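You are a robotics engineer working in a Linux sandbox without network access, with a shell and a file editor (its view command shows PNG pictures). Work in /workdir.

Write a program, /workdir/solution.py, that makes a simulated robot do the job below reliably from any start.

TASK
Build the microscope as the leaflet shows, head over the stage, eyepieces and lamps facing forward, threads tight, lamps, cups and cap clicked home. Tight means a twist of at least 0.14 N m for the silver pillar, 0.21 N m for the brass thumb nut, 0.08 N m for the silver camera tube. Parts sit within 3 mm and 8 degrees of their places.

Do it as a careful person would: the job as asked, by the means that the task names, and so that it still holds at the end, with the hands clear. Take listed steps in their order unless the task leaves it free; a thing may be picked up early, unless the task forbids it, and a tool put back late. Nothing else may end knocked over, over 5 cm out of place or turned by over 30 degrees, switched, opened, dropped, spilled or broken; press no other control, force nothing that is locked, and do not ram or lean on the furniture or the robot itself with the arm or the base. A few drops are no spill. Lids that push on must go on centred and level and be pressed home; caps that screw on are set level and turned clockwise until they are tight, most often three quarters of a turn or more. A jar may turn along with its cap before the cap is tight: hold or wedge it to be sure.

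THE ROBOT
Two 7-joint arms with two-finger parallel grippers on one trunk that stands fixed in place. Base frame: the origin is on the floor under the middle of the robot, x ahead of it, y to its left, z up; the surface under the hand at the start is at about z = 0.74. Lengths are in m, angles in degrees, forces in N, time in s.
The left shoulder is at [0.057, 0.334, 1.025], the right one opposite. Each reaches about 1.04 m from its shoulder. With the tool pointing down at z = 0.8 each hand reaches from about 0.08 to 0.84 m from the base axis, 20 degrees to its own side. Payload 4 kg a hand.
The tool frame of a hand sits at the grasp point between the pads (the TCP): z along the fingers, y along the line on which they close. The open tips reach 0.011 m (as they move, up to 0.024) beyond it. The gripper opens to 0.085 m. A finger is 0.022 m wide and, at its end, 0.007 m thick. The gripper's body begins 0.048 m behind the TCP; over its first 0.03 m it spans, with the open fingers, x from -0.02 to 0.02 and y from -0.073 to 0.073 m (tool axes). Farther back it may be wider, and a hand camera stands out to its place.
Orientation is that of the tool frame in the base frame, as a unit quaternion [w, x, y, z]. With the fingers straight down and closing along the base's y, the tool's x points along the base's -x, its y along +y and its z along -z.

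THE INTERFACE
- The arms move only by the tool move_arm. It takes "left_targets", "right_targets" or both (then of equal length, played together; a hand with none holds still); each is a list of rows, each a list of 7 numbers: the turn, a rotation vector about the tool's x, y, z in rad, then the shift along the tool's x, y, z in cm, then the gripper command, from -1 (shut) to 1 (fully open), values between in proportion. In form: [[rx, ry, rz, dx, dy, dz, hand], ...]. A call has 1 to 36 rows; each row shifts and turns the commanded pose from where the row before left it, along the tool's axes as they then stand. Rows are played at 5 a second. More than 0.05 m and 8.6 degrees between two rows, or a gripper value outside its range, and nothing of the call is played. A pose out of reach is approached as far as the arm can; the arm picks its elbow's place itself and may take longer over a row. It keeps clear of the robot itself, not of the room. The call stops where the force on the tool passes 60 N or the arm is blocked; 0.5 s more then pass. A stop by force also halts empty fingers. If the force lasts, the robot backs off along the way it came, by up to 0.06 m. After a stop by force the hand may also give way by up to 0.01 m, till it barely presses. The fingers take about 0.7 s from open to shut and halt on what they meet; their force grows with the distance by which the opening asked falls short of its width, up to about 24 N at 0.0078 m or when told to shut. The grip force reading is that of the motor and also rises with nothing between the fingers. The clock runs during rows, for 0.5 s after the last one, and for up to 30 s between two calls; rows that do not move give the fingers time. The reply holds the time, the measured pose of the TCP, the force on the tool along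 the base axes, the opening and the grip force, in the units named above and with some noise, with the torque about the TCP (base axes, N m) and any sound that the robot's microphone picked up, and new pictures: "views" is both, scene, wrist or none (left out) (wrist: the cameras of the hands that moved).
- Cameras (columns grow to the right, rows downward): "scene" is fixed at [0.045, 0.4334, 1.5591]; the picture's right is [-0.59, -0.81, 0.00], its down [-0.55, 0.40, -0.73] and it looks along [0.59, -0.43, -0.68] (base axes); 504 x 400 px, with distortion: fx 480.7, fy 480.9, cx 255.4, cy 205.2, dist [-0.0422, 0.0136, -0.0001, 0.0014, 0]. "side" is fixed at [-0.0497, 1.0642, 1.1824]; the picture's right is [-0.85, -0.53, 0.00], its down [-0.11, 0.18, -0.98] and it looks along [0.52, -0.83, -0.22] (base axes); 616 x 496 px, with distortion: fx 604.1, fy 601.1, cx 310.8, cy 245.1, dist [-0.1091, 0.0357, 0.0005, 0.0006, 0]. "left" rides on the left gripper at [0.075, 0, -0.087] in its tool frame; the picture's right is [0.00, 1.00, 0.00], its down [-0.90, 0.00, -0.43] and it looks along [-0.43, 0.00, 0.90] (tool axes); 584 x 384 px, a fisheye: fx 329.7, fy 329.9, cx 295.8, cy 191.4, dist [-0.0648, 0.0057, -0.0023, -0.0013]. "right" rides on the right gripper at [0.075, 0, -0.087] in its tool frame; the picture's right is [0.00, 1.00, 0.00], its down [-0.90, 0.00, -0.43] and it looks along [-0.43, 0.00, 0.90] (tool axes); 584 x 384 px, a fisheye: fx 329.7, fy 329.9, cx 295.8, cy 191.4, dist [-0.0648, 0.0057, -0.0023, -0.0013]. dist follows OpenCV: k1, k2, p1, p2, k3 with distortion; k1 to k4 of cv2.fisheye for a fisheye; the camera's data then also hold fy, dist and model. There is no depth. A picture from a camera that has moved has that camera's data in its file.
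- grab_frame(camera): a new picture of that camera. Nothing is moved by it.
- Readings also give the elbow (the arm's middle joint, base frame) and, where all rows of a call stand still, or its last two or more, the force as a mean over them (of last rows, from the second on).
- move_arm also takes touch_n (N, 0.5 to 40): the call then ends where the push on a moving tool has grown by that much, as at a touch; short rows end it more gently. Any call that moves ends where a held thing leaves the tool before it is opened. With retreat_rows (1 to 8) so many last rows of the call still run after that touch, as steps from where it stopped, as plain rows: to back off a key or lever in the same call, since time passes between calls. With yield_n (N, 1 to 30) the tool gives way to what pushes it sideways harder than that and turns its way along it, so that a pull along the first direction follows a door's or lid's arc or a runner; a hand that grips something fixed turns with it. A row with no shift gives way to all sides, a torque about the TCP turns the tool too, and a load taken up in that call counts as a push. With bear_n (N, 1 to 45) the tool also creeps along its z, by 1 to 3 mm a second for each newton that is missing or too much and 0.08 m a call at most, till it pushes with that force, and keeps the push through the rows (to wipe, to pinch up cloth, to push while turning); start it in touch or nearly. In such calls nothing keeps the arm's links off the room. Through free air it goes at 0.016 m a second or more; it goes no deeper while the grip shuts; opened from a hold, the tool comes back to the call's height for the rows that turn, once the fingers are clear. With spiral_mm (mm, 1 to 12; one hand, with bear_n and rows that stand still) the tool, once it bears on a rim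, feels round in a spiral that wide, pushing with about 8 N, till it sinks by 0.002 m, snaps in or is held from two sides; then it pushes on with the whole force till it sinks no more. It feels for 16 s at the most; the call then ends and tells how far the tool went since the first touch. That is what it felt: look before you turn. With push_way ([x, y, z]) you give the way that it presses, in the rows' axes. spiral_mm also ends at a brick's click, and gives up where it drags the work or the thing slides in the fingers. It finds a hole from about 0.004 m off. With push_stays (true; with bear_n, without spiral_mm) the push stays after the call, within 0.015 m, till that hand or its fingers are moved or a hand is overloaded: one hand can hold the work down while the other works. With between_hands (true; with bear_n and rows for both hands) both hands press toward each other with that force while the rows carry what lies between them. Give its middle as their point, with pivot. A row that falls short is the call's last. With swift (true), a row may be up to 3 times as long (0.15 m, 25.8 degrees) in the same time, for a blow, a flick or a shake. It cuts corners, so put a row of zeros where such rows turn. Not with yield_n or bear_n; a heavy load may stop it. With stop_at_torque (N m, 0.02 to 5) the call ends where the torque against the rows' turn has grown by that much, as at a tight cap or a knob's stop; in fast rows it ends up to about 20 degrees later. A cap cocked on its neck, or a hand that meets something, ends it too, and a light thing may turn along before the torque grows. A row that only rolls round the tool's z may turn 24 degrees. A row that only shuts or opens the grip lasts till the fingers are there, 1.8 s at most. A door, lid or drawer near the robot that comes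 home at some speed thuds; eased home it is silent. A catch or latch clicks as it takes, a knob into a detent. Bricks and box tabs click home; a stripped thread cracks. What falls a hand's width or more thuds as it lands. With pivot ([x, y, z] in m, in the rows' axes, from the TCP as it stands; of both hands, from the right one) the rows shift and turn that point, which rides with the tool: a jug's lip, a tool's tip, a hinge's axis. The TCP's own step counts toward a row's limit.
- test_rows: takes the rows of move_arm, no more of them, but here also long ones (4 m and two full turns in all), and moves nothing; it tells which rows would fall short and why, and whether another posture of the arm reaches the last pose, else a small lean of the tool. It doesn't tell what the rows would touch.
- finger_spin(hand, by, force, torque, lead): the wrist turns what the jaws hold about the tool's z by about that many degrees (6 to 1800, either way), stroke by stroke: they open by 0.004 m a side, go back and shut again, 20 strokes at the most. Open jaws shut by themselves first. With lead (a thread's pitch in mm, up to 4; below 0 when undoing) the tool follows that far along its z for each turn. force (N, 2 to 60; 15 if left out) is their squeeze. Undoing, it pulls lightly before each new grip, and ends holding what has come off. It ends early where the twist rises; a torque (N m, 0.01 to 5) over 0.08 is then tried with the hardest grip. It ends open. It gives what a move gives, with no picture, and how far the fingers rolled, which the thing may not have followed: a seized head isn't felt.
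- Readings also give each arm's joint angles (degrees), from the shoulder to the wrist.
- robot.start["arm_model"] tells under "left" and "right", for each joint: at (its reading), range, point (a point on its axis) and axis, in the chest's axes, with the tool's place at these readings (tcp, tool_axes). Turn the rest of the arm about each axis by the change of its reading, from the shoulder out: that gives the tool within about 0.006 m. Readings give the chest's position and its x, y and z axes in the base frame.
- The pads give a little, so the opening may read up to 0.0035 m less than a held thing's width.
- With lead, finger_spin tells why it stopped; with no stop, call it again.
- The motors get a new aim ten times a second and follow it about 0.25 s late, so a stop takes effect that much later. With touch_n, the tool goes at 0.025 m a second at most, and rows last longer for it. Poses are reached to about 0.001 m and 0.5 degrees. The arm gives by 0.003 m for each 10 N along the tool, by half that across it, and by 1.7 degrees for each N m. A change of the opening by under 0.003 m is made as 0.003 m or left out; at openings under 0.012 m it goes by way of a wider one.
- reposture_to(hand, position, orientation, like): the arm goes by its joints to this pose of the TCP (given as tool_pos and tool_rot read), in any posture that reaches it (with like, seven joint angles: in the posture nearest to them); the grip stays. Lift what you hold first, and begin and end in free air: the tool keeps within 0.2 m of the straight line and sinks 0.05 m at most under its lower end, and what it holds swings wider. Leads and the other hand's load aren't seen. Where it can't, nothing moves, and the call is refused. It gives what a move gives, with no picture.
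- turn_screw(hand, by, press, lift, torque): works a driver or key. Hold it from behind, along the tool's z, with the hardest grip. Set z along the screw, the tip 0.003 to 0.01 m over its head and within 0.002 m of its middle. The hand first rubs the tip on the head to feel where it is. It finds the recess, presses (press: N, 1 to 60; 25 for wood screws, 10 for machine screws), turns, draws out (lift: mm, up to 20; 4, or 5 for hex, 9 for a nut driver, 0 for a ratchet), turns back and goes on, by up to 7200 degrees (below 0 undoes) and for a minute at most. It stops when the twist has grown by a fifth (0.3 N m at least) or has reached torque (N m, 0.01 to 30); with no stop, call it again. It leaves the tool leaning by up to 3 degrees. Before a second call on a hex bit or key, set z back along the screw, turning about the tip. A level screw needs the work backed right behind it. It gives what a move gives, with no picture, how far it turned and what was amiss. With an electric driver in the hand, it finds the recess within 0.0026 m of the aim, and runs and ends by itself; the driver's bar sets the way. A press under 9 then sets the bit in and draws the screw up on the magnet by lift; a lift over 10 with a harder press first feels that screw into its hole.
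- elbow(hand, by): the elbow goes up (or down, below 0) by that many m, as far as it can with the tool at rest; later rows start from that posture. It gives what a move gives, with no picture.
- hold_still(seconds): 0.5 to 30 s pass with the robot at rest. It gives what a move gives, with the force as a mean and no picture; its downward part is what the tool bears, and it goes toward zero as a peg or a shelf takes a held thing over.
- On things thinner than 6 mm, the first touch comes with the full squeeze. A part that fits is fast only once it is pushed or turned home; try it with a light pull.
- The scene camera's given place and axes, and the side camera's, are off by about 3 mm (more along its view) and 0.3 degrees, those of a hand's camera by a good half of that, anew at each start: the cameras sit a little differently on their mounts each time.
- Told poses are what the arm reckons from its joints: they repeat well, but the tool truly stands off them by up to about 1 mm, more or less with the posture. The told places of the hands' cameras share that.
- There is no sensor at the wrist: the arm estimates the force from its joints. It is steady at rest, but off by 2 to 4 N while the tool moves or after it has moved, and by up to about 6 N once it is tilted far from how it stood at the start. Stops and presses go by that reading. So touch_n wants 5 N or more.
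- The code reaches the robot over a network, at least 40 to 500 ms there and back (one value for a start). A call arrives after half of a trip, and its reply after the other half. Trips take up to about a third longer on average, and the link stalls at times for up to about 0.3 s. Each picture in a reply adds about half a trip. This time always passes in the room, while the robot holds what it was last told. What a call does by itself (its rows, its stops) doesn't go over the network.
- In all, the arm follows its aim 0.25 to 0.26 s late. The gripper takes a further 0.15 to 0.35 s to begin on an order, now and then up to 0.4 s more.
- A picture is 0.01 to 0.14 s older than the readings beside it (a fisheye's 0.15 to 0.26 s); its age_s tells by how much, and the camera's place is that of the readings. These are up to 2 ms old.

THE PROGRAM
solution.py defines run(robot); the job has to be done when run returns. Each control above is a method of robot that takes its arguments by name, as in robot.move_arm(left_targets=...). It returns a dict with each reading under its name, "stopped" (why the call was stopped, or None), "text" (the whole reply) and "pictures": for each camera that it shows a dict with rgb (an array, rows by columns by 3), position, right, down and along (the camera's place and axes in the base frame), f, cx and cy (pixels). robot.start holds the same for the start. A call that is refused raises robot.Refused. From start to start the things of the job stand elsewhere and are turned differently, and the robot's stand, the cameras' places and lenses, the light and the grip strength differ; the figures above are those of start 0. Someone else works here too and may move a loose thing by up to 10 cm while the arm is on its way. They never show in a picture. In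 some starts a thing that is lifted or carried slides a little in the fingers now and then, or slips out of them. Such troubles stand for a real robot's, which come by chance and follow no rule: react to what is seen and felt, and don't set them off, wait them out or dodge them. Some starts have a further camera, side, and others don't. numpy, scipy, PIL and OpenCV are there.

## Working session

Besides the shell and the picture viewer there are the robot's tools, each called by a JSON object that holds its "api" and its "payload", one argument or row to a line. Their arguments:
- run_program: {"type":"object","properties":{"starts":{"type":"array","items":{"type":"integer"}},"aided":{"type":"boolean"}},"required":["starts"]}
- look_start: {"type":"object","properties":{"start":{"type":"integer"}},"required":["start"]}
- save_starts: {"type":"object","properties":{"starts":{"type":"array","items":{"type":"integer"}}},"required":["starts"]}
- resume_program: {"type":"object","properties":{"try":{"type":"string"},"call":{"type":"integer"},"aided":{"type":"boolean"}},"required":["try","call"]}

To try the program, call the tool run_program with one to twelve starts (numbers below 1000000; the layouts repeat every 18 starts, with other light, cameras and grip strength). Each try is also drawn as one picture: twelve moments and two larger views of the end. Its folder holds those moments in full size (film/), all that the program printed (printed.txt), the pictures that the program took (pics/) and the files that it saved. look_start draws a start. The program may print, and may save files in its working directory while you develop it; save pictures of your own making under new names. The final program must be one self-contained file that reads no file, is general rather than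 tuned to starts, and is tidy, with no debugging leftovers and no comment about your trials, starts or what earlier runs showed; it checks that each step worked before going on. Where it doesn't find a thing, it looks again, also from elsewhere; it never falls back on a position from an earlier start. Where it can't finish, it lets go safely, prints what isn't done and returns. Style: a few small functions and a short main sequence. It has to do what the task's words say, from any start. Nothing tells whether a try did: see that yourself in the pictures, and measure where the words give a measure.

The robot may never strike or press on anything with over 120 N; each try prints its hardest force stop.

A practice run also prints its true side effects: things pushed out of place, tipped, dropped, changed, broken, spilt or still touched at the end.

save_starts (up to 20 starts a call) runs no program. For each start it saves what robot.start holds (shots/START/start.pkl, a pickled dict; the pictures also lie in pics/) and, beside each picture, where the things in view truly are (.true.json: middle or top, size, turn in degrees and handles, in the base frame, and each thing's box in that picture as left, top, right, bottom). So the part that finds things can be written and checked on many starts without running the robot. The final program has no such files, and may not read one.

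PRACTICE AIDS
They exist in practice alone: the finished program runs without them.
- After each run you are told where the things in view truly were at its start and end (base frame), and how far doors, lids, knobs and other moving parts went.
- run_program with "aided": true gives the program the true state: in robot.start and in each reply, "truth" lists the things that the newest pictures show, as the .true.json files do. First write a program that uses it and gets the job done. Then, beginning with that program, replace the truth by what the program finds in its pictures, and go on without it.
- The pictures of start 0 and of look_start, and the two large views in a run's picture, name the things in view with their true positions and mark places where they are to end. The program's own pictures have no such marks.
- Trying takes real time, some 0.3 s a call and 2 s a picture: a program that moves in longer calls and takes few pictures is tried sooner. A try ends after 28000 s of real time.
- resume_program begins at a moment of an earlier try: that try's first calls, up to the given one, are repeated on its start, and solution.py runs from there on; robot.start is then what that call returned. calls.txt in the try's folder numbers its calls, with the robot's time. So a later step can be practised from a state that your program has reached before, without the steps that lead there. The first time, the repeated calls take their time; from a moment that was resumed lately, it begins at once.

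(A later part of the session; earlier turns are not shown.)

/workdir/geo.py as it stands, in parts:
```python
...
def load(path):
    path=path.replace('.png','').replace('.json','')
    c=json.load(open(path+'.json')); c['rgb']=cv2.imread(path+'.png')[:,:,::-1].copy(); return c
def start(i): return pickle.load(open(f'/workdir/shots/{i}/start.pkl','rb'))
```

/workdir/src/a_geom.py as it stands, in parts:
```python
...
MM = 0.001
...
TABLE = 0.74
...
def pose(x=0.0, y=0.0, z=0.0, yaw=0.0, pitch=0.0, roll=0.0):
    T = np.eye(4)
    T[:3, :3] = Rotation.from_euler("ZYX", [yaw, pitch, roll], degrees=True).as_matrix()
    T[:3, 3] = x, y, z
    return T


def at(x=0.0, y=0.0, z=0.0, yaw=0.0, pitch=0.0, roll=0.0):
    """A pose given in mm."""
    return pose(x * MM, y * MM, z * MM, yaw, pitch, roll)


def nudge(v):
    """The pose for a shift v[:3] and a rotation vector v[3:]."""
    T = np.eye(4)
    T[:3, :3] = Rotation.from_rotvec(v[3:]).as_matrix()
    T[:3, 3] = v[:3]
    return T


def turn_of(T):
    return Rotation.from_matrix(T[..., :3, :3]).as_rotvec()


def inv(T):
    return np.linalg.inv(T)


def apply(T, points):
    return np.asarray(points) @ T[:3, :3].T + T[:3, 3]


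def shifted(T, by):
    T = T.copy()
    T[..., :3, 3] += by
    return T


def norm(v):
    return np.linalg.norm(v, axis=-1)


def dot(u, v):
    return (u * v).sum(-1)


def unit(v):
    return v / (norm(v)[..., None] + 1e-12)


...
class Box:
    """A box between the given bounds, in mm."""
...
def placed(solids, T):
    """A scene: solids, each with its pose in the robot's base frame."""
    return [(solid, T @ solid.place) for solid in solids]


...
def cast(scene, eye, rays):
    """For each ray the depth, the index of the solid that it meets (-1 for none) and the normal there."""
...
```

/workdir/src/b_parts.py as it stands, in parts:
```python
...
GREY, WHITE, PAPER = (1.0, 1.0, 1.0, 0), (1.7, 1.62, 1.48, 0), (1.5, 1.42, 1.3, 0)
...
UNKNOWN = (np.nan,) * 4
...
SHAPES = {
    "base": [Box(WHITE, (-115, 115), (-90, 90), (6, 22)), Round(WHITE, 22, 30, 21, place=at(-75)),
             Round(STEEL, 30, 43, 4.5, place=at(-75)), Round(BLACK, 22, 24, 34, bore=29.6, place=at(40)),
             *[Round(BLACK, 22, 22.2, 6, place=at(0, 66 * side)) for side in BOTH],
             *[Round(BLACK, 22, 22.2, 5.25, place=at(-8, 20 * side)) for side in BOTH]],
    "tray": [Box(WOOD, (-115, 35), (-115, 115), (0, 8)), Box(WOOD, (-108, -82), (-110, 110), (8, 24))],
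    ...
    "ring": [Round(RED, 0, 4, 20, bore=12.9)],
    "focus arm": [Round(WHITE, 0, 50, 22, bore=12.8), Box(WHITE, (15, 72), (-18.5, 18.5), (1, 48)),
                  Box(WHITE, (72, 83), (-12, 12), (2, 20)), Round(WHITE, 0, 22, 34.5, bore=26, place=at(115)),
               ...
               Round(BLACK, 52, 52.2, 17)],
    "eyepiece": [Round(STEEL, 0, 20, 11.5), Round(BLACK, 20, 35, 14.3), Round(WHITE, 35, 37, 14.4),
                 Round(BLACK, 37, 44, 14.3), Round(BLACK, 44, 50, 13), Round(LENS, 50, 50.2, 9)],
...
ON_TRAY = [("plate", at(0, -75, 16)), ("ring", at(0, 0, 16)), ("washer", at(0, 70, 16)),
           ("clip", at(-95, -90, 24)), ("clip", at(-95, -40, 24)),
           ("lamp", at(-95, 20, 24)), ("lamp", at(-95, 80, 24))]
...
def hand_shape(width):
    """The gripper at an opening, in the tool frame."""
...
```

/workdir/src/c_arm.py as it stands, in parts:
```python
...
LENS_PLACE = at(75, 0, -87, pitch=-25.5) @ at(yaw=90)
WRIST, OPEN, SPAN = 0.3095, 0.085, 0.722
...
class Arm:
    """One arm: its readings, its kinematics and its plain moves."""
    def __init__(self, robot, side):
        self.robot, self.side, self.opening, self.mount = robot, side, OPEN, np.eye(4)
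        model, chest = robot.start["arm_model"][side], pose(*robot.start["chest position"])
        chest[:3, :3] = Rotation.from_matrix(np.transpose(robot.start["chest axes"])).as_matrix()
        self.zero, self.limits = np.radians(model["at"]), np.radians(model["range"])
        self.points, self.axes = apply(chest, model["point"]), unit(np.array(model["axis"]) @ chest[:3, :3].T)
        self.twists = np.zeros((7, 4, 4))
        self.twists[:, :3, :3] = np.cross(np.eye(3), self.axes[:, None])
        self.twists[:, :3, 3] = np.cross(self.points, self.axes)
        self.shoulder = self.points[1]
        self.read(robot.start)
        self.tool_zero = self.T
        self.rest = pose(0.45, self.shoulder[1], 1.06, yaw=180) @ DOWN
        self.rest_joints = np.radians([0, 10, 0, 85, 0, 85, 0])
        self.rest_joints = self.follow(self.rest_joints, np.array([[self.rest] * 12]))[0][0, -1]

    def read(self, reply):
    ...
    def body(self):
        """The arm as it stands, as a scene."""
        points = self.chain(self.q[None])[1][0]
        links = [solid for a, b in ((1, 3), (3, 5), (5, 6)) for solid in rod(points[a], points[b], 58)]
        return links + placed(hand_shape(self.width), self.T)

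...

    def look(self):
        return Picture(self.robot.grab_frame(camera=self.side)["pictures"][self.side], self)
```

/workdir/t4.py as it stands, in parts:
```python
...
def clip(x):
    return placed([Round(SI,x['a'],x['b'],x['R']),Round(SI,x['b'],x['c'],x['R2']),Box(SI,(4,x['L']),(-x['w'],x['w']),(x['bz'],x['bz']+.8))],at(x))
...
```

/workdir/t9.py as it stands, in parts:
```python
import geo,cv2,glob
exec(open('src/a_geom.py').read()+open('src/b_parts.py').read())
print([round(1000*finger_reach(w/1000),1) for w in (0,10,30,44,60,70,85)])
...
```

View /workdir/v/a.png

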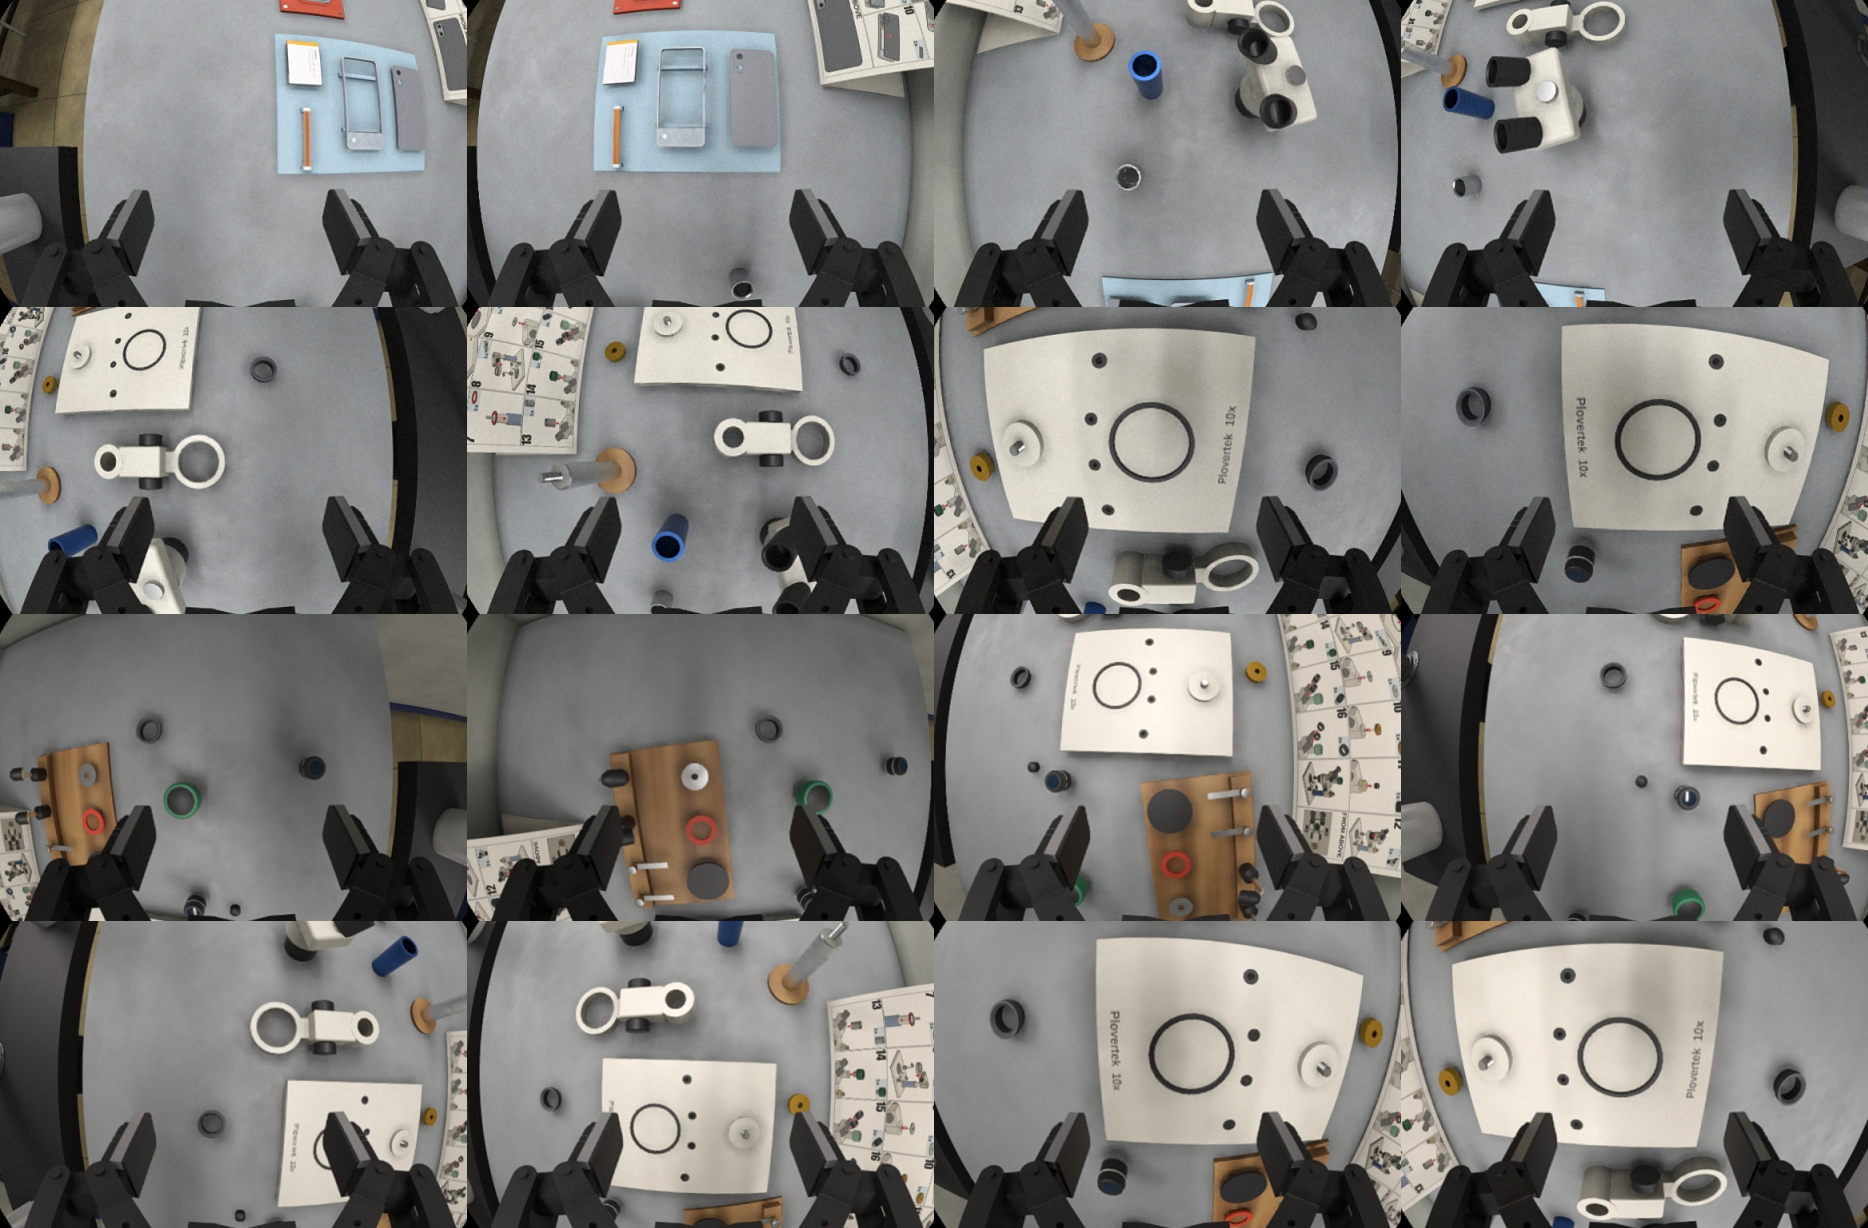

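```bash
cd /workdir; python3 - <<'EOF'
s=open('src/c_arm.py').read()
s=s.replace('''
    def look(self):
        return Picture(self.robot.grab_frame(camera=self.side)["pictures"][self.side], self)
''','')
open('src/c_arm.py','w').write(s)
s=open('src/b_parts.py').read()
s+='''

class Part:
    """A thing whose pose is kept relative to what bears it: another part, a hand, or the table (None)."""

    def __init__(self, kind, T, parent=None):
        self.kind, self.built_in = kind, False
        self.put(T, parent)

    @property
    def T(self):
        return self.place if self.parent is None else self.parent.T @ self.place

    def put(self, T, parent):
        self.parent, self.place = parent, T if parent is None else inv(parent.T) @ T

    def rides_on(self, other):
        return self is other or self.parent is other or isinstance(self.parent, Part) and self.parent.rides_on(other)

    def scene(self):
        return placed(SHAPES[self.kind], self.T)
'''
open('src/b_parts.py','w').write(s)
EOF
cat > src/d_sight.py <<'EOF'


# ---------------------------------------------------------------- seeing

TABLE_TOP = placed([Box(GREY, (150, 1100), (-900, 1200), (-50, 0))], pose(z=TABLE))


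class Picture:
    """A hand camera's picture, with the robot itself blanked out."""

    def __init__(self, shot, arm, robot_scene):
        self.arm, self.told = arm, pose(*shot["position"])
        self.told[:3, :3] = Rotation.from_matrix(np.c_[shot["right"], shot["down"], shot["along"]]).as_matrix()
        self.focus, self.centre = np.array([shot["f"], shot["fy"]]), np.array([shot["cx"], shot["cy"]])
        self.dist, self.rgb = np.array(shot["dist"], float), cv2.GaussianBlur(np.float32(shot["rgb"]), (0, 0), 0.6)
        height, width = self.rgb.shape[:2]
        grid = np.stack(np.meshgrid(np.arange(1.5, width, 4), np.arange(1.5, height, 4)), -1)
        flat = cv2.fisheye.undistortPoints((grid.reshape(-1, 1, 2) - self.centre) / self.focus, np.eye(3), self.dist)
        rays = unit(np.c_[flat[:, 0], np.ones(len(flat))])
        hidden = (cast(robot_scene, self.eye, rays @ self.T[:3, :3].T)[1] >= 0) | (rays[:, 2] < 0.5)
        hidden = cv2.resize(np.uint8(hidden).reshape(grid.shape[:2]), (width, height), interpolation=cv2.INTER_NEAREST)
        self.rgb[cv2.dilate(hidden, np.ones((7, 7))) > 0] = np.nan

    @property
    def T(self):
        return self.told @ self.arm.mount

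    @property
    def eye(self):
        return self.T[:3, 3]

    def project(self, points):
        x, y, z = np.moveaxis(apply(inv(self.T), points).astype(np.float32), -1, 0)
        out = np.hypot(x, y) + 1e-9
        off = np.minimum(np.arctan2(out, z), 1.4)
        scale = off * np.polyval(np.float32([*self.dist[::-1], 1]), off * off) / out
        return np.stack([x * scale, y * scale], -1) * np.float32(self.focus) + np.float32(self.centre)

    def sample(self, points):
        """The colours at which points of the room appear; nan where they are out of sight."""
        spots = self.project(points).reshape(-1, 2)
        padded = np.resize(spots, (len(spots) // 1000 + 1, 1000, 2))
        colours = cv2.remap(self.rgb, padded, None, cv2.INTER_LINEAR, borderValue=(np.nan,) * 3)
        return colours.reshape(-1, 3)[:len(spots)].reshape(points.shape)

    def shows(self, points):
        return np.isfinite(self.sample(np.asarray(points))[..., 0])


def tones(rgb):
    """Brightness and two hues, on a scale on which a change of the light only adds a constant."""
    return np.log(rgb + 20) @ np.float32([[0.33, 0.7, -0.6], [0.33, 0, 1.2], [0.33, -0.7, -0.6]])


def render(scene, eye, rays):
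    """The depth, the expected colour and the shine that each ray meets."""
    depth, which, normal = cast(scene, eye, rays)
    paint = np.array([solid.colour for solid, _ in scene] + [UNKNOWN])[which]
    return depth, 130 * paint[:, :3] * (0.55 + 0.45 * np.clip(normal[:, 2:], -0.3, 1)), paint[:, 3]


def visible_edges(picture, part, scene):
    """Edge points of a part, a step of one pixel across each, and the colours expected on both sides."""
    eye, found = picture.eye, []
    pixel = norm(part.T[:3, 3] - eye) / picture.focus[0]
    for solid, T in part.scene():
        edges = solid.edges(apply(inv(T), eye), max(3 * pixel, 0.03 * norm(solid.high - solid.low)))
        found.append(np.c_[apply(T, edges[:, :3]), edges[:, 3:] @ T[:3, :3].T])
    points, tangents = np.hsplit(np.vstack(found), 2)
    across = np.cross(unit(points - eye), tangents)
    keep = picture.shows(points) & (norm(across) > 0.3)
    points, far = points[keep], norm(points[keep] - eye)
    across = unit(across[keep]) * far[:, None] / picture.focus[0]
    rays = unit(np.vstack([points, points - 1.5 * across, points + 1.5 * across]) - eye)
    depth, colour, shine = (np.split(column, 3) for column in render(scene, eye, rays))
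    contrast = tones(colour[2]) - tones(colour[1])
    unsure = ~(shine[1] + shine[2] == 0) & ~(norm(contrast) > 0.6)
    outline = abs(np.minimum(depth[1], 9) - np.minimum(depth[2], 9)) > 0.006
    keep = (depth[0] > far - 0.0008) & ((norm(contrast) > 0.15) | unsure & outline)
    step = np.where(unsure[:, None], np.nan, colour[2] - colour[1])
    return points[keep], across[keep], step[keep], contrast[keep]


class Edges:
    """How strongly a picture shows a part's edges, at offsets across them of up to `reach` pixels."""

    def __init__(self, picture, part, scene, reach):
        self.picture, self.part = picture, part
        self.points, self.across, step, contrast = visible_edges(picture, part, scene)
        self.offsets = np.arange(-reach, reach + 0.1, 0.5)
        wider = np.arange(-reach - 1.5, reach + 1.6, 0.5)
        colours = picture.sample(self.points[:, None] + wider[:, None] * self.across[:, None])
        slope, seen = colours[:, 4:-2] - colours[:, 2:-4], tones(colours[:, 6:]) - tones(colours[:, :-6])
        unsure = np.isnan(step[:, :1])
        self.slope = np.nan_to_num(np.where(unsure, norm(slope), dot(slope, unit(step)[:, None])))
        alike = 2 * dot(seen, contrast[:, None]) / (dot(seen, seen) + dot(contrast, contrast)[:, None])
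        self.alike = np.where(unsure, np.minimum(norm(seen) / 0.3, 0.8), alike)
        self.weight = np.where(unsure[:, 0], 0.3, np.minimum(norm(contrast), 0.8))

    def match(self, expected, spread):
        """For each point the offset of the likeliest edge near the expected one, and how well that agrees."""
        before, here, after = self.slope[:, :-2], self.slope[:, 1:-1], self.slope[:, 2:]
        with np.errstate(all="ignore"):
            offset = self.offsets[1:-1] + np.nan_to_num(0.25 * (after - before) / (2 * here - before - after))
        merit = np.nan_to_num(self.alike[:, 1:-1]).clip(0) * (here >= before) * (here > after) * (here > 2)
        merit = merit / (1 + ((offset - expected[:, None]) / spread) ** 2)
        best = np.arange(len(merit)), merit.argmax(1)
        return np.where(merit[best] > 0, offset[best], 0), merit[best]

    def motion(self, frame, sigmas):
        """By how many pixels each point moves across its edge per unit of a frame's six freedoms."""
        pull = self.across / dot(self.across, self.across)[:, None]
        return np.c_[pull @ frame[:3, :3], np.cross(self.points - frame[:3, 3], pull) @ frame[:3, :3]] * sigmas


def freedom(shift, turn):
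    """How far something may be off along and about three axes, given in mm and degrees."""
    return np.r_[np.array(shift) * MM, np.radians(turn)]


def fit(pictures, parts, around, free, mounts=(), reaches=(7, 3)):
    """Moves things until their edges lie on those in the pictures; returns how well they then agree (0 to 1).

    `free` lists (part, frame, freedom) for what may move; `mounts` lists arms whose camera may sit askew.
    """
    total = np.zeros(6 * (len(free) + len(mounts)))
    askew = freedom((1.5, 1.5, 1.5), (0.3, 0.3, 0.3))
    for reach in reaches:
        scene = around + [solid for part in parts for solid in part.scene()]
        sets = [Edges(picture, part, scene, reach) for picture in pictures for part in parts]
        J = np.vstack([np.hstack([e.motion(frame, sigmas) * e.part.rides_on(part) for part, frame, sigmas in free]
                                 + [-e.motion(e.picture.T, askew) * (e.picture.arm is arm) for arm in mounts])
                       for e in sets])
        weight = np.concatenate([e.weight * 40 / (len(e.weight) + 40) for e in sets])
        ends, change = np.cumsum([len(e.weight) for e in sets])[:-1], 0 * total
        for spread in np.geomspace(reach / 2, 0.8, 6):
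            matches = [e.match(expected, spread) for e, expected in zip(sets, np.split(J @ change, ends))]
            offset, merit = map(np.concatenate, zip(*matches))
            w = 4 * weight * merit / (1 + ((offset - J @ change) / spread) ** 2) / spread ** 2
            change = np.linalg.solve((J.T * w) @ J + np.eye(len(total)), J.T @ (w * offset) - total)
        total += change
        for (part, frame, sigmas), by in zip(free, change.reshape(-1, 6)):
            part.put(frame @ nudge(sigmas * by) @ inv(frame) @ part.T, part.parent)
        for arm, by in zip(mounts, change.reshape(-1, 6)[len(free):]):
            arm.mount = arm.mount @ nudge(askew * by)
    return float(weight @ merit / (weight.sum() + 1))
EOF
cat > dev.py <<'EOF'
import pickle,time,types,glob,sys,geo
exec(''.join(open(f).read() for f in sorted(glob.glob('/workdir/src/[a-z]_*.py'))))
np.set_printoptions(precision=2,suppress=True,linewidth=220)
NAMES={'microscope base':'base','black stage plate':'plate','stage clip':'clip','blue spacer sleeve':'sleeve','red thrust ring':'ring','focus arm':'focus arm','steel washer':'washer','microscope head':'head','green eyepiece camera':'camera','eyepiece':'eyepiece','spot lamp':'lamp','silver pillar':'pillar','brass thumb nut':'nut'}
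STARTS=[0,1,2,3,5,6,7,8,10,12,14,16]
def truth_parts(truth):
    out=[]
    for t in truth:
        k=NAMES.get(t['name'])
        if k in (None,'plate','clip','washer','lamp'): continue
        T=pose(*t['centre'][:2],TABLE,t['yaw']-90)
        if k=='ring':
            tray=Part('tray',T); out+=[tray]+[Part(n,T@p,tray) for n,p in ON_TRAY]
        elif k=='pillar': foot=Part('foot',T); out+=[foot,Part(k,T@at(z=8),foot)]
        else: out.append(Part(k,T@at({'focus arm':-64.5,'head':-8}.get(k,0))))
    return out
def dataset(st,use_tool=False):
    log=pickle.load(open(f'/workdir/runs/019_start{st}/log.pkl','rb')); R=types.SimpleNamespace(start=geo.start(st))
    arms={s:Arm(R,s) for s in ('left','right')}; pics=[]
    for l in log:
        A=arms[l['side']]; O=arms['left' if l['side']=='right' else 'right']
        A.T,A.q=l['T'],l['q']; O.T,O.q=O.rest,O.rest_joints
        p=Picture(l['pic'],A,placed(hand_shape(OPEN),A.T)+O.body()); p.raw=l['pic']['rgb']
        if use_tool: p.told=A.T@LENS_PLACE
        pics.append(p)
    import json
    truth=json.load(open(f'/workdir/shots/{st}/pics/000_scene.true.json'))['things']
    for l in log:
        for t in l['truth']:
            if not any(t['name']==u['name'] and norm(np.subtract(t['centre'],u['centre']))<0.005 for u in truth): truth.append(t)
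    return arms,pics,truth_parts(truth)
def overlay(p,parts,around=None,k=2,crop=None,raw=None):
    im=np.nan_to_num(p.rgb,nan=0) if raw is None else raw
    im=cv2.resize((255*(im/255.)**0.7).astype(np.uint8)[:,:,::-1],None,fx=k,fy=k,interpolation=cv2.INTER_CUBIC)
    scene=(around or TABLE_TOP)+[s for q in parts for s in q.scene()]
    for q in parts:
        e=Edges(p,q,scene,3); o,m=e.match(np.zeros(len(e.points)),0.8)
        for uv,mm in zip(p.project(e.points),m):
            u,v=np.round((uv+.5)*k-.5).astype(int); cv2.circle(im,(int(u),int(v)),1 if k>2 else 0,(0,255,0) if mm>0.5 else (0,255,255) if mm>0.2 else (0,0,255),-1)
    if crop is not None:
        c,r=crop; u,v=np.round(p.project(np.array([c]))[0]*k).astype(int); r=int(r*k); im=cv2.copyMakeBorder(im,r,r,r,r,0); u=np.clip(u,0,584*k); v=np.clip(v,0,384*k); im=im[v:v+2*r,u:u+2*r]
    return im
def sheet(ims,cols,out='v/a.png'):
    ims=list(ims)
    while len(ims)%cols: ims.append(ims[0]*0)
    cv2.imwrite(out,np.vstack([np.hstack(ims[i:i+cols]) for i in range(0,len(ims),cols)]))
EOF
cat > t11.py <<'EOF'
from dev import *
for st in (7,2,10):
  for use_tool in (False,True):
    arms,pics,parts=dataset(st,use_tool); t=time.time()
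    roots=[p for p in parts if p.parent is None]; T0=[p.T for p in roots]
    sc=fit(pics,parts,TABLE_TOP,[(p,p.T,freedom((3,3,0),(0,0,2))) for p in roots],list(arms.values()),reaches=(7,4,3))
    print(st,use_tool,'score',round(sc,3),round(time.time()-t,1),[(np.round(a.mount[:3,3]*1000,2),np.degrees(turn_of(a.mount)).round(2)) for a in arms.values()])
    print('  ',[(p.kind,*np.round((p.T-T)[:2,3]*1000,1).tolist()) for p,T in zip(roots,T0)])
    b=[p for p in parts if p.kind=='base'][0]; B=b.T; res=[]
    for i,p in enumerate(pics):
        if p.shows([B[:3,3]])[0]:
            s=fit([p],[b],TABLE_TOP,[(b,B,freedom((3,3,3),(0,0,2)))]); res.append(np.r_[i,(b.T-B)[:3,3]*1000,s]); b.put(B,None)
    res=np.array(res); print('   base per view rms',res[:,1:4].std(0),'mean',res[:,1:].mean(0))
    if st==7 and not use_tool: sheet([overlay(pics[i],parts,k=1.6) for i in (2,5,10,14)],2)
EOF
python3 t11.py
```

```text
7 False score 0.611 4.7 [(array([-0.95,  1.14, -1.41]), array([0.33, 0.07, 0.32])), (array([-1.29, -0.27, -2.38]), array([0.05, 0.  , 0.11]))]
   [('base', 0.7, 0.1), ('sleeve', 0.6, 0.3), ('tray', 0.7, 0.4), ('focus arm', -0.4, 0.9), ('head', 0.7, 0.0), ('camera', 0.0, -0.3), ('eyepiece', 0.5, 0.2), ('eyepiece', -0.1, 0.1), ('foot', 0.5, 0.6), ('nut', 0.3, -0.1)]
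   base per view rms [0.26 0.36 0.31] mean [-0.06 -0.06 -0.11  0.8 ]
7 True score 0.615 3.7 [(array([-0.69,  1.19, -1.72]), array([0.3 , 0.01, 0.26])), (array([-0.55, -0.09, -2.93]), array([ 0.08, -0.06,  0.12]))]
   [('base', 0.7, -0.6), ('sleeve', 0.7, -0.5), ('tray', 0.5, -0.3), ('focus arm', -0.2, 0.2), ('head', 0.9, -0.5), ('camera', -0.5, -0.6), ('eyepiece', 0.5, -0.1), ('eyepiece', -0.8, -0.1), ('foot', 0.6, -0.2), ('nut', 0.2, -0.8)]
   base per view rms [0.33 0.12 0.33] mean [-0.11 -0.03 -0.24  0.8 ]
2 False score 0.559 4.6 [(array([ 1.75, -0.72, -0.42]), array([ 0.01, -0.1 ,  0.05])), (array([ 1.75, -0.4 ,  0.25]), array([-0.25,  0.12,  0.13]))]
   [('base', 0.1, 1.0), ('sleeve', 0.5, 0.9), ('tray', 0.6, 0.4), ('focus arm', -0.8, 0.6), ('head', -0.2, 1.1), ('camera', 0.3, -0.1), ('eyepiece', 0.2, 0.7), ('eyepiece', 0.2, 0.6), ('foot', -0.1, 1.1), ('nut', 0.4, 0.3)]
   base per view rms [0.43 0.23 0.34] mean [ 0.    0.01 -0.29  0.75]
2 True score 0.538 3.3 [(array([ 1.63, -0.49, -1.16]), array([-0.02, -0.06, -0.  ])), (array([ 1.83, -0.03, -0.47]), array([-0.27,  0.14,  0.07]))]
   [('base', 0.2, 0.8), ('sleeve', 0.5, 0.2), ('tray', 0.9, 0.2), ('focus arm', -0.6, 0.5), ('head', 0.5, 0.1), ('camera', 0.5, -0.6), ('eyepiece', 0.4, 0.6), ('eyepiece', 0.5, 0.5), ('foot', -0.2, 1.1), ('nut', 0.6, -0.1)]
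   base per view rms [0.32 0.35 0.25] mean [-0.01  0.11 -0.4   0.75]
10 False score 0.568 3.7 [(array([-0.07,  0.74, -2.17]), array([0.02, 0.04, 0.17])), (array([ 0.34,  1.99, -0.67]), array([0.03, 0.09, 0.08]))]
   [('base', 0.1, -0.4), ('sleeve', 0.3, 0.2), ('tray', -0.7, -0.1), ('focus arm', -0.6, 0.8), ('head', 0.4, 0.6), ('camera', -0.5, -0.3), ('eyepiece', -0.5, -0.8), ('eyepiece', -0.1, -0.9), ('foot', 0.3, 0.3), ('nut', -0.8, 0.2)]
   base per view rms [0.23 0.42 0.21] mean [ 0.03 -0.06 -0.05  0.75]
10 True score 0.565 3.6 [(array([-0.46,  0.69, -2.81]), array([-0.02,  0.14,  0.21])), (array([ 0.59,  1.98, -1.52]), array([0.06, 0.07, 0.13]))]
   [('base', 0.2, -0.7), ('sleeve', 0.4, -0.1), ('tray', -0.8, -0.5), ('focus arm', -0.5, 0.4), ('head', 0.1, -0.0), ('camera', -1.0, -1.0), ('eyepiece', -0.3, -1.6), ('eyepiece', -0.6, -1.7), ('foot', 0.4, 0.0), ('nut', -0.6, -0.3)]
   base per view rms [0.24 0.46 0.24] mean [ 0.02  0.06 -0.08  0.74]<string>:565: RuntimeWarning: overflow encountered in square
<string>:565: RuntimeWarning: overflow encountered in divide
```

View /workdir/v/a.png

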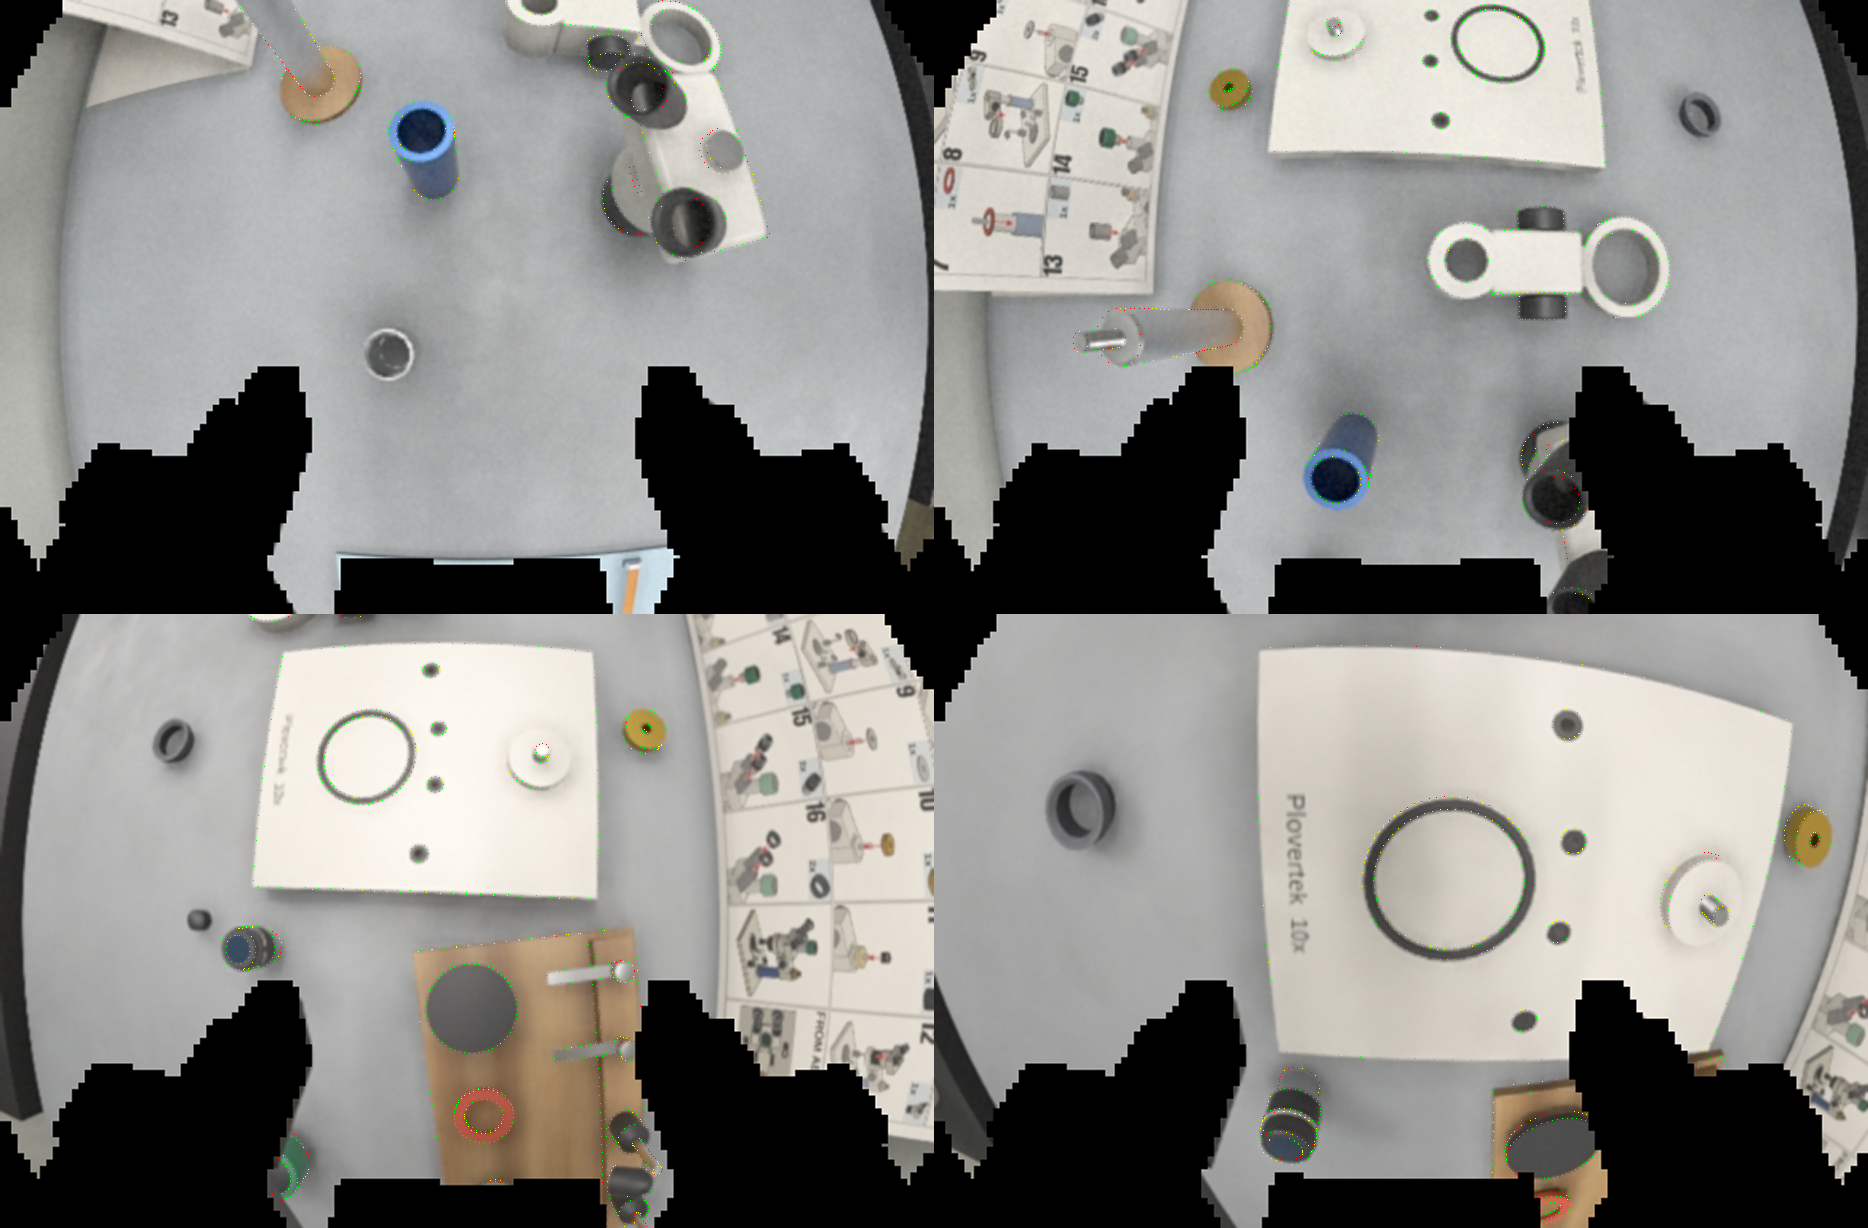

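```bash
cd /workdir; python3 - <<'EOF'
s=open('src/d_sight.py').read()
s=s.replace('''        self.arm, self.told = arm, pose(*shot["position"])
        self.told[:3, :3] = Rotation.from_matrix(np.c_[shot["right"], shot["down"], shot["along"]]).as_matrix()
''','''        turn = np.eye(4)
        turn[:3, :3] = Rotation.from_matrix(np.c_[shot["right"], shot["down"], shot["along"]]).as_matrix()
        self.arm, self.told = arm, shifted(turn, arm.T[:3, 3] - apply(turn, inv(LENS_PLACE)[:3, 3]))
''').replace('np.ones((7, 7))','np.ones((11, 11))')
s=s.replace('''        with np.errstate(all="ignore"):
            offset = self.offsets[1:-1] + np.nan_to_num(0.25 * (after - before) / (2 * here - before - after))
''','''        offset = self.offsets[1:-1] + 0.25 * (after - before) / np.maximum(2 * here - before - after, 0.01)
''')
open('src/d_sight.py','w').write(s)
EOF
cat > t12.py <<'EOF'
from dev import *
import collections
acc=collections.defaultdict(list); store={}
for st in STARTS:
    arms,pics,parts=dataset(st)
    roots=[p for p in parts if p.parent is None]
    sc=fit(pics,parts,TABLE_TOP,[(p,p.T,freedom((3,3,0),(0,0,2))) for p in roots],list(arms.values()),reaches=(7,3))
    store[st]=({s:a.mount for s,a in arms.items()},[(p.kind,p.T) for p in parts])
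    scene=TABLE_TOP+[s for q in parts for s in q.scene()]; names=['table']+[f'{q.kind}{i}' for q in parts for i in range(len(q.scene()))]
    for p in pics:
        g=np.stack(np.meshgrid(np.arange(1,584,2.),np.arange(1,384,2.)),-1); H,W=g.shape[:2]
        f=cv2.fisheye.undistortPoints((g.reshape(-1,1,2)-p.centre)/p.focus,np.eye(3),p.dist)[:,0]; r=unit(np.c_[f,np.ones(len(f))])@p.T[:3,:3].T
        d,w,n=cast(scene,p.eye,r); rgb=p.rgb[1::2,1::2].reshape(-1,3); P=p.eye+r*np.minimum(d,9)[:,None]
        ok=np.isfinite(rgb[:,0]); tab=ok&(w==0)&(P[:,0]>0.3)&(P[:,0]<0.82)&(abs(P[:,1])<0.5)
        if tab.sum()<1000: continue
        t=np.median(rgb[tab],0); acc['T'].append(t)
        cls=(w*4+np.digitize(n[:,2],[-0.2,0.2,0.9])).reshape(H,W).astype(np.float32)
        pure=(cv2.erode(cls,np.ones((3,3)))==cv2.dilate(cls,np.ones((3,3)))).ravel()&ok&(w>0)
        for c in np.unique(cls.ravel()[pure]):
            m=pure&(cls.ravel()==c); acc[names[int(c)//4],int(c)%4].append(np.median(rgb[m],0)/t)
pickle.dump(store,open('fitted.pkl','wb'))
print('table',np.percentile(acc.pop('T'),[5,50,95],axis=0))
for k in sorted(acc):
    a=np.array(acc[k])
    if len(a)>8: print(k[0],['under','side','slant','top'][k[1]],len(a),np.median(a,0),np.percentile(a.mean(1),[10,90]))
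EOF
python3 t12.py
```

```text
table [[118.28 119.77 120.54]
 [137.69 138.01 139.57]
 [162.17 164.93 167.27]]
base0 side 30 [0.62 0.6  0.55] [0.54 0.8 ]
base0 top 140 [1.56 1.5  1.41] [1.37 1.58]
base1 side 31 [0.93 0.88 0.79] [0.73 1.03]
base1 top 122 [1.55 1.5  1.41] [1.32 1.59]
base2 side 68 [0.88 0.86 0.83] [0.58 1.39]
base2 top 84 [1.06 1.04 1.02] [0.81 1.67]
base3 top 51 [0.43 0.42 0.41] [0.32 0.5 ]
base4 top 115 [0.39 0.37 0.36] [0.32 0.48]
base5 top 113 [0.39 0.37 0.36] [0.3  0.43]
base6 top 111 [0.4  0.39 0.38] [0.29 0.47]
base7 top 108 [0.41 0.39 0.38] [0.3  0.46]
camera2 side 34 [0.28 0.53 0.39] [0.34 0.48]
camera2 top 15 [0.56 0.91 0.69] [0.61 0.78]
camera3 top 35 [0.41 0.4  0.4 ] [0.32 0.52]
clip2 top 86 [0.9  0.88 0.83] [0.71 1.43]
clip3 top 97 [0.88 0.86 0.82] [0.66 1.67]
eyepiece0 side 61 [0.54 0.54 0.55] [0.48 0.61]
eyepiece1 side 71 [0.21 0.21 0.21] [0.18 0.24]
eyepiece3 side 20 [0.23 0.24 0.23] [0.2  0.28]
eyepiece4 side 11 [0.2  0.19 0.2 ] [0.19 0.25]
eyepiece5 top 94 [0.23 0.31 0.41] [0.28 0.39]
focus arm0 side 88 [0.61 0.6  0.55] [0.41 0.71]
focus arm0 top 69 [1.63 1.57 1.5 ] [1.48 1.68]
focus arm1 side 82 [0.65 0.62 0.58] [0.49 0.94]
focus arm1 top 78 [1.64 1.58 1.5 ] [1.48 1.7 ]
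focus arm2 side 44 [0.43 0.42 0.39] [0.32 0.64]
focus arm2 top 50 [1.33 1.28 1.21] [1.16 1.41]
focus arm3 side 95 [0.54 0.53 0.5 ] [0.43 0.65]
focus arm3 top 101 [1.56 1.52 1.42] [1.37 1.63]
focus arm4 side 42 [0.21 0.21 0.21] [0.17 0.27]
focus arm4 slant 72 [0.27 0.26 0.26] [0.21 0.37]
focus arm4 top 71 [0.52 0.51 0.5 ] [0.43 0.58]
focus arm5 side 23 [0.21 0.22 0.22] [0.2  0.26]
focus arm5 slant 56 [0.25 0.25 0.25] [0.22 0.39]
focus arm5 top 56 [0.52 0.51 0.51] [0.44 0.57]
foot0 side 28 [0.48 0.35 0.23] [0.32 0.43]
foot0 top 108 [1.1  0.83 0.56] [0.74 0.91]
head0 side 43 [0.18 0.19 0.19] [0.16 0.22]
head1 side 37 [0.87 0.85 0.79] [0.71 0.99]
head2 side 45 [0.9  0.87 0.8 ] [0.76 0.98]
head2 top 42 [1.42 1.36 1.28] [1.16 1.53]
head3 top 27 [0.95 0.93 0.92] [0.71 1.81]
head4 side 22 [0.23 0.23 0.22] [0.2  0.26]
head4 slant 33 [0.27 0.26 0.25] [0.19 0.36]
head5 side 22 [0.24 0.23 0.22] [0.14 0.27]
head5 slant 32 [0.26 0.26 0.26] [0.21 0.31]
lamp1 side 70 [0.22 0.18 0.15] [0.16 0.22]
lamp2 slant 72 [0.28 0.27 0.27] [0.21 0.34]
lamp3 side 35 [0.78 0.59 0.4 ] [0.43 0.74]
lamp4 slant 65 [0.36 0.35 0.35] [0.3  0.46]
lamp5 slant 24 [0.24 0.24 0.24] [0.18 0.28]
lamp5 top 30 [0.5  0.49 0.49] [0.34 0.59]
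nut1 side 31 [0.62 0.48 0.17] [0.4  0.46]
nut1 top 83 [0.98 0.73 0.22] [0.47 1.16]
pillar0 side 94 [0.9  0.84 0.81] [0.73 0.94]
pillar0 top 31 [0.9  0.88 0.86] [0.78 1.2 ]
pillar1 side 26 [0.89 0.87 0.86] [0.55 1.1 ]
pillar1 top 16 [0.9  0.9  0.86] [0.81 1.18]
plate0 side 12 [0.22 0.2  0.17] [0.16 0.23]
plate0 top 76 [0.4  0.39 0.39] [0.33 0.61]
ring0 top 47 [1.44 0.53 0.42] [0.6  0.94]
sleeve0 side 72 [0.21 0.35 0.58] [0.32 0.42]
sleeve0 top 12 [0.44 0.7  1.15] [0.6 1.1]
tray0 side 25 [0.5  0.37 0.24] [0.31 0.44]
tray0 top 119 [1.08 0.8  0.53] [0.64 0.9 ]
tray1 side 75 [0.47 0.3  0.16] [0.26 0.42]
tray1 top 91 [1.01 0.75 0.49] [0.69 0.8 ]
washer0 top 34 [1.   0.98 0.95] [0.63 2.  ]
```

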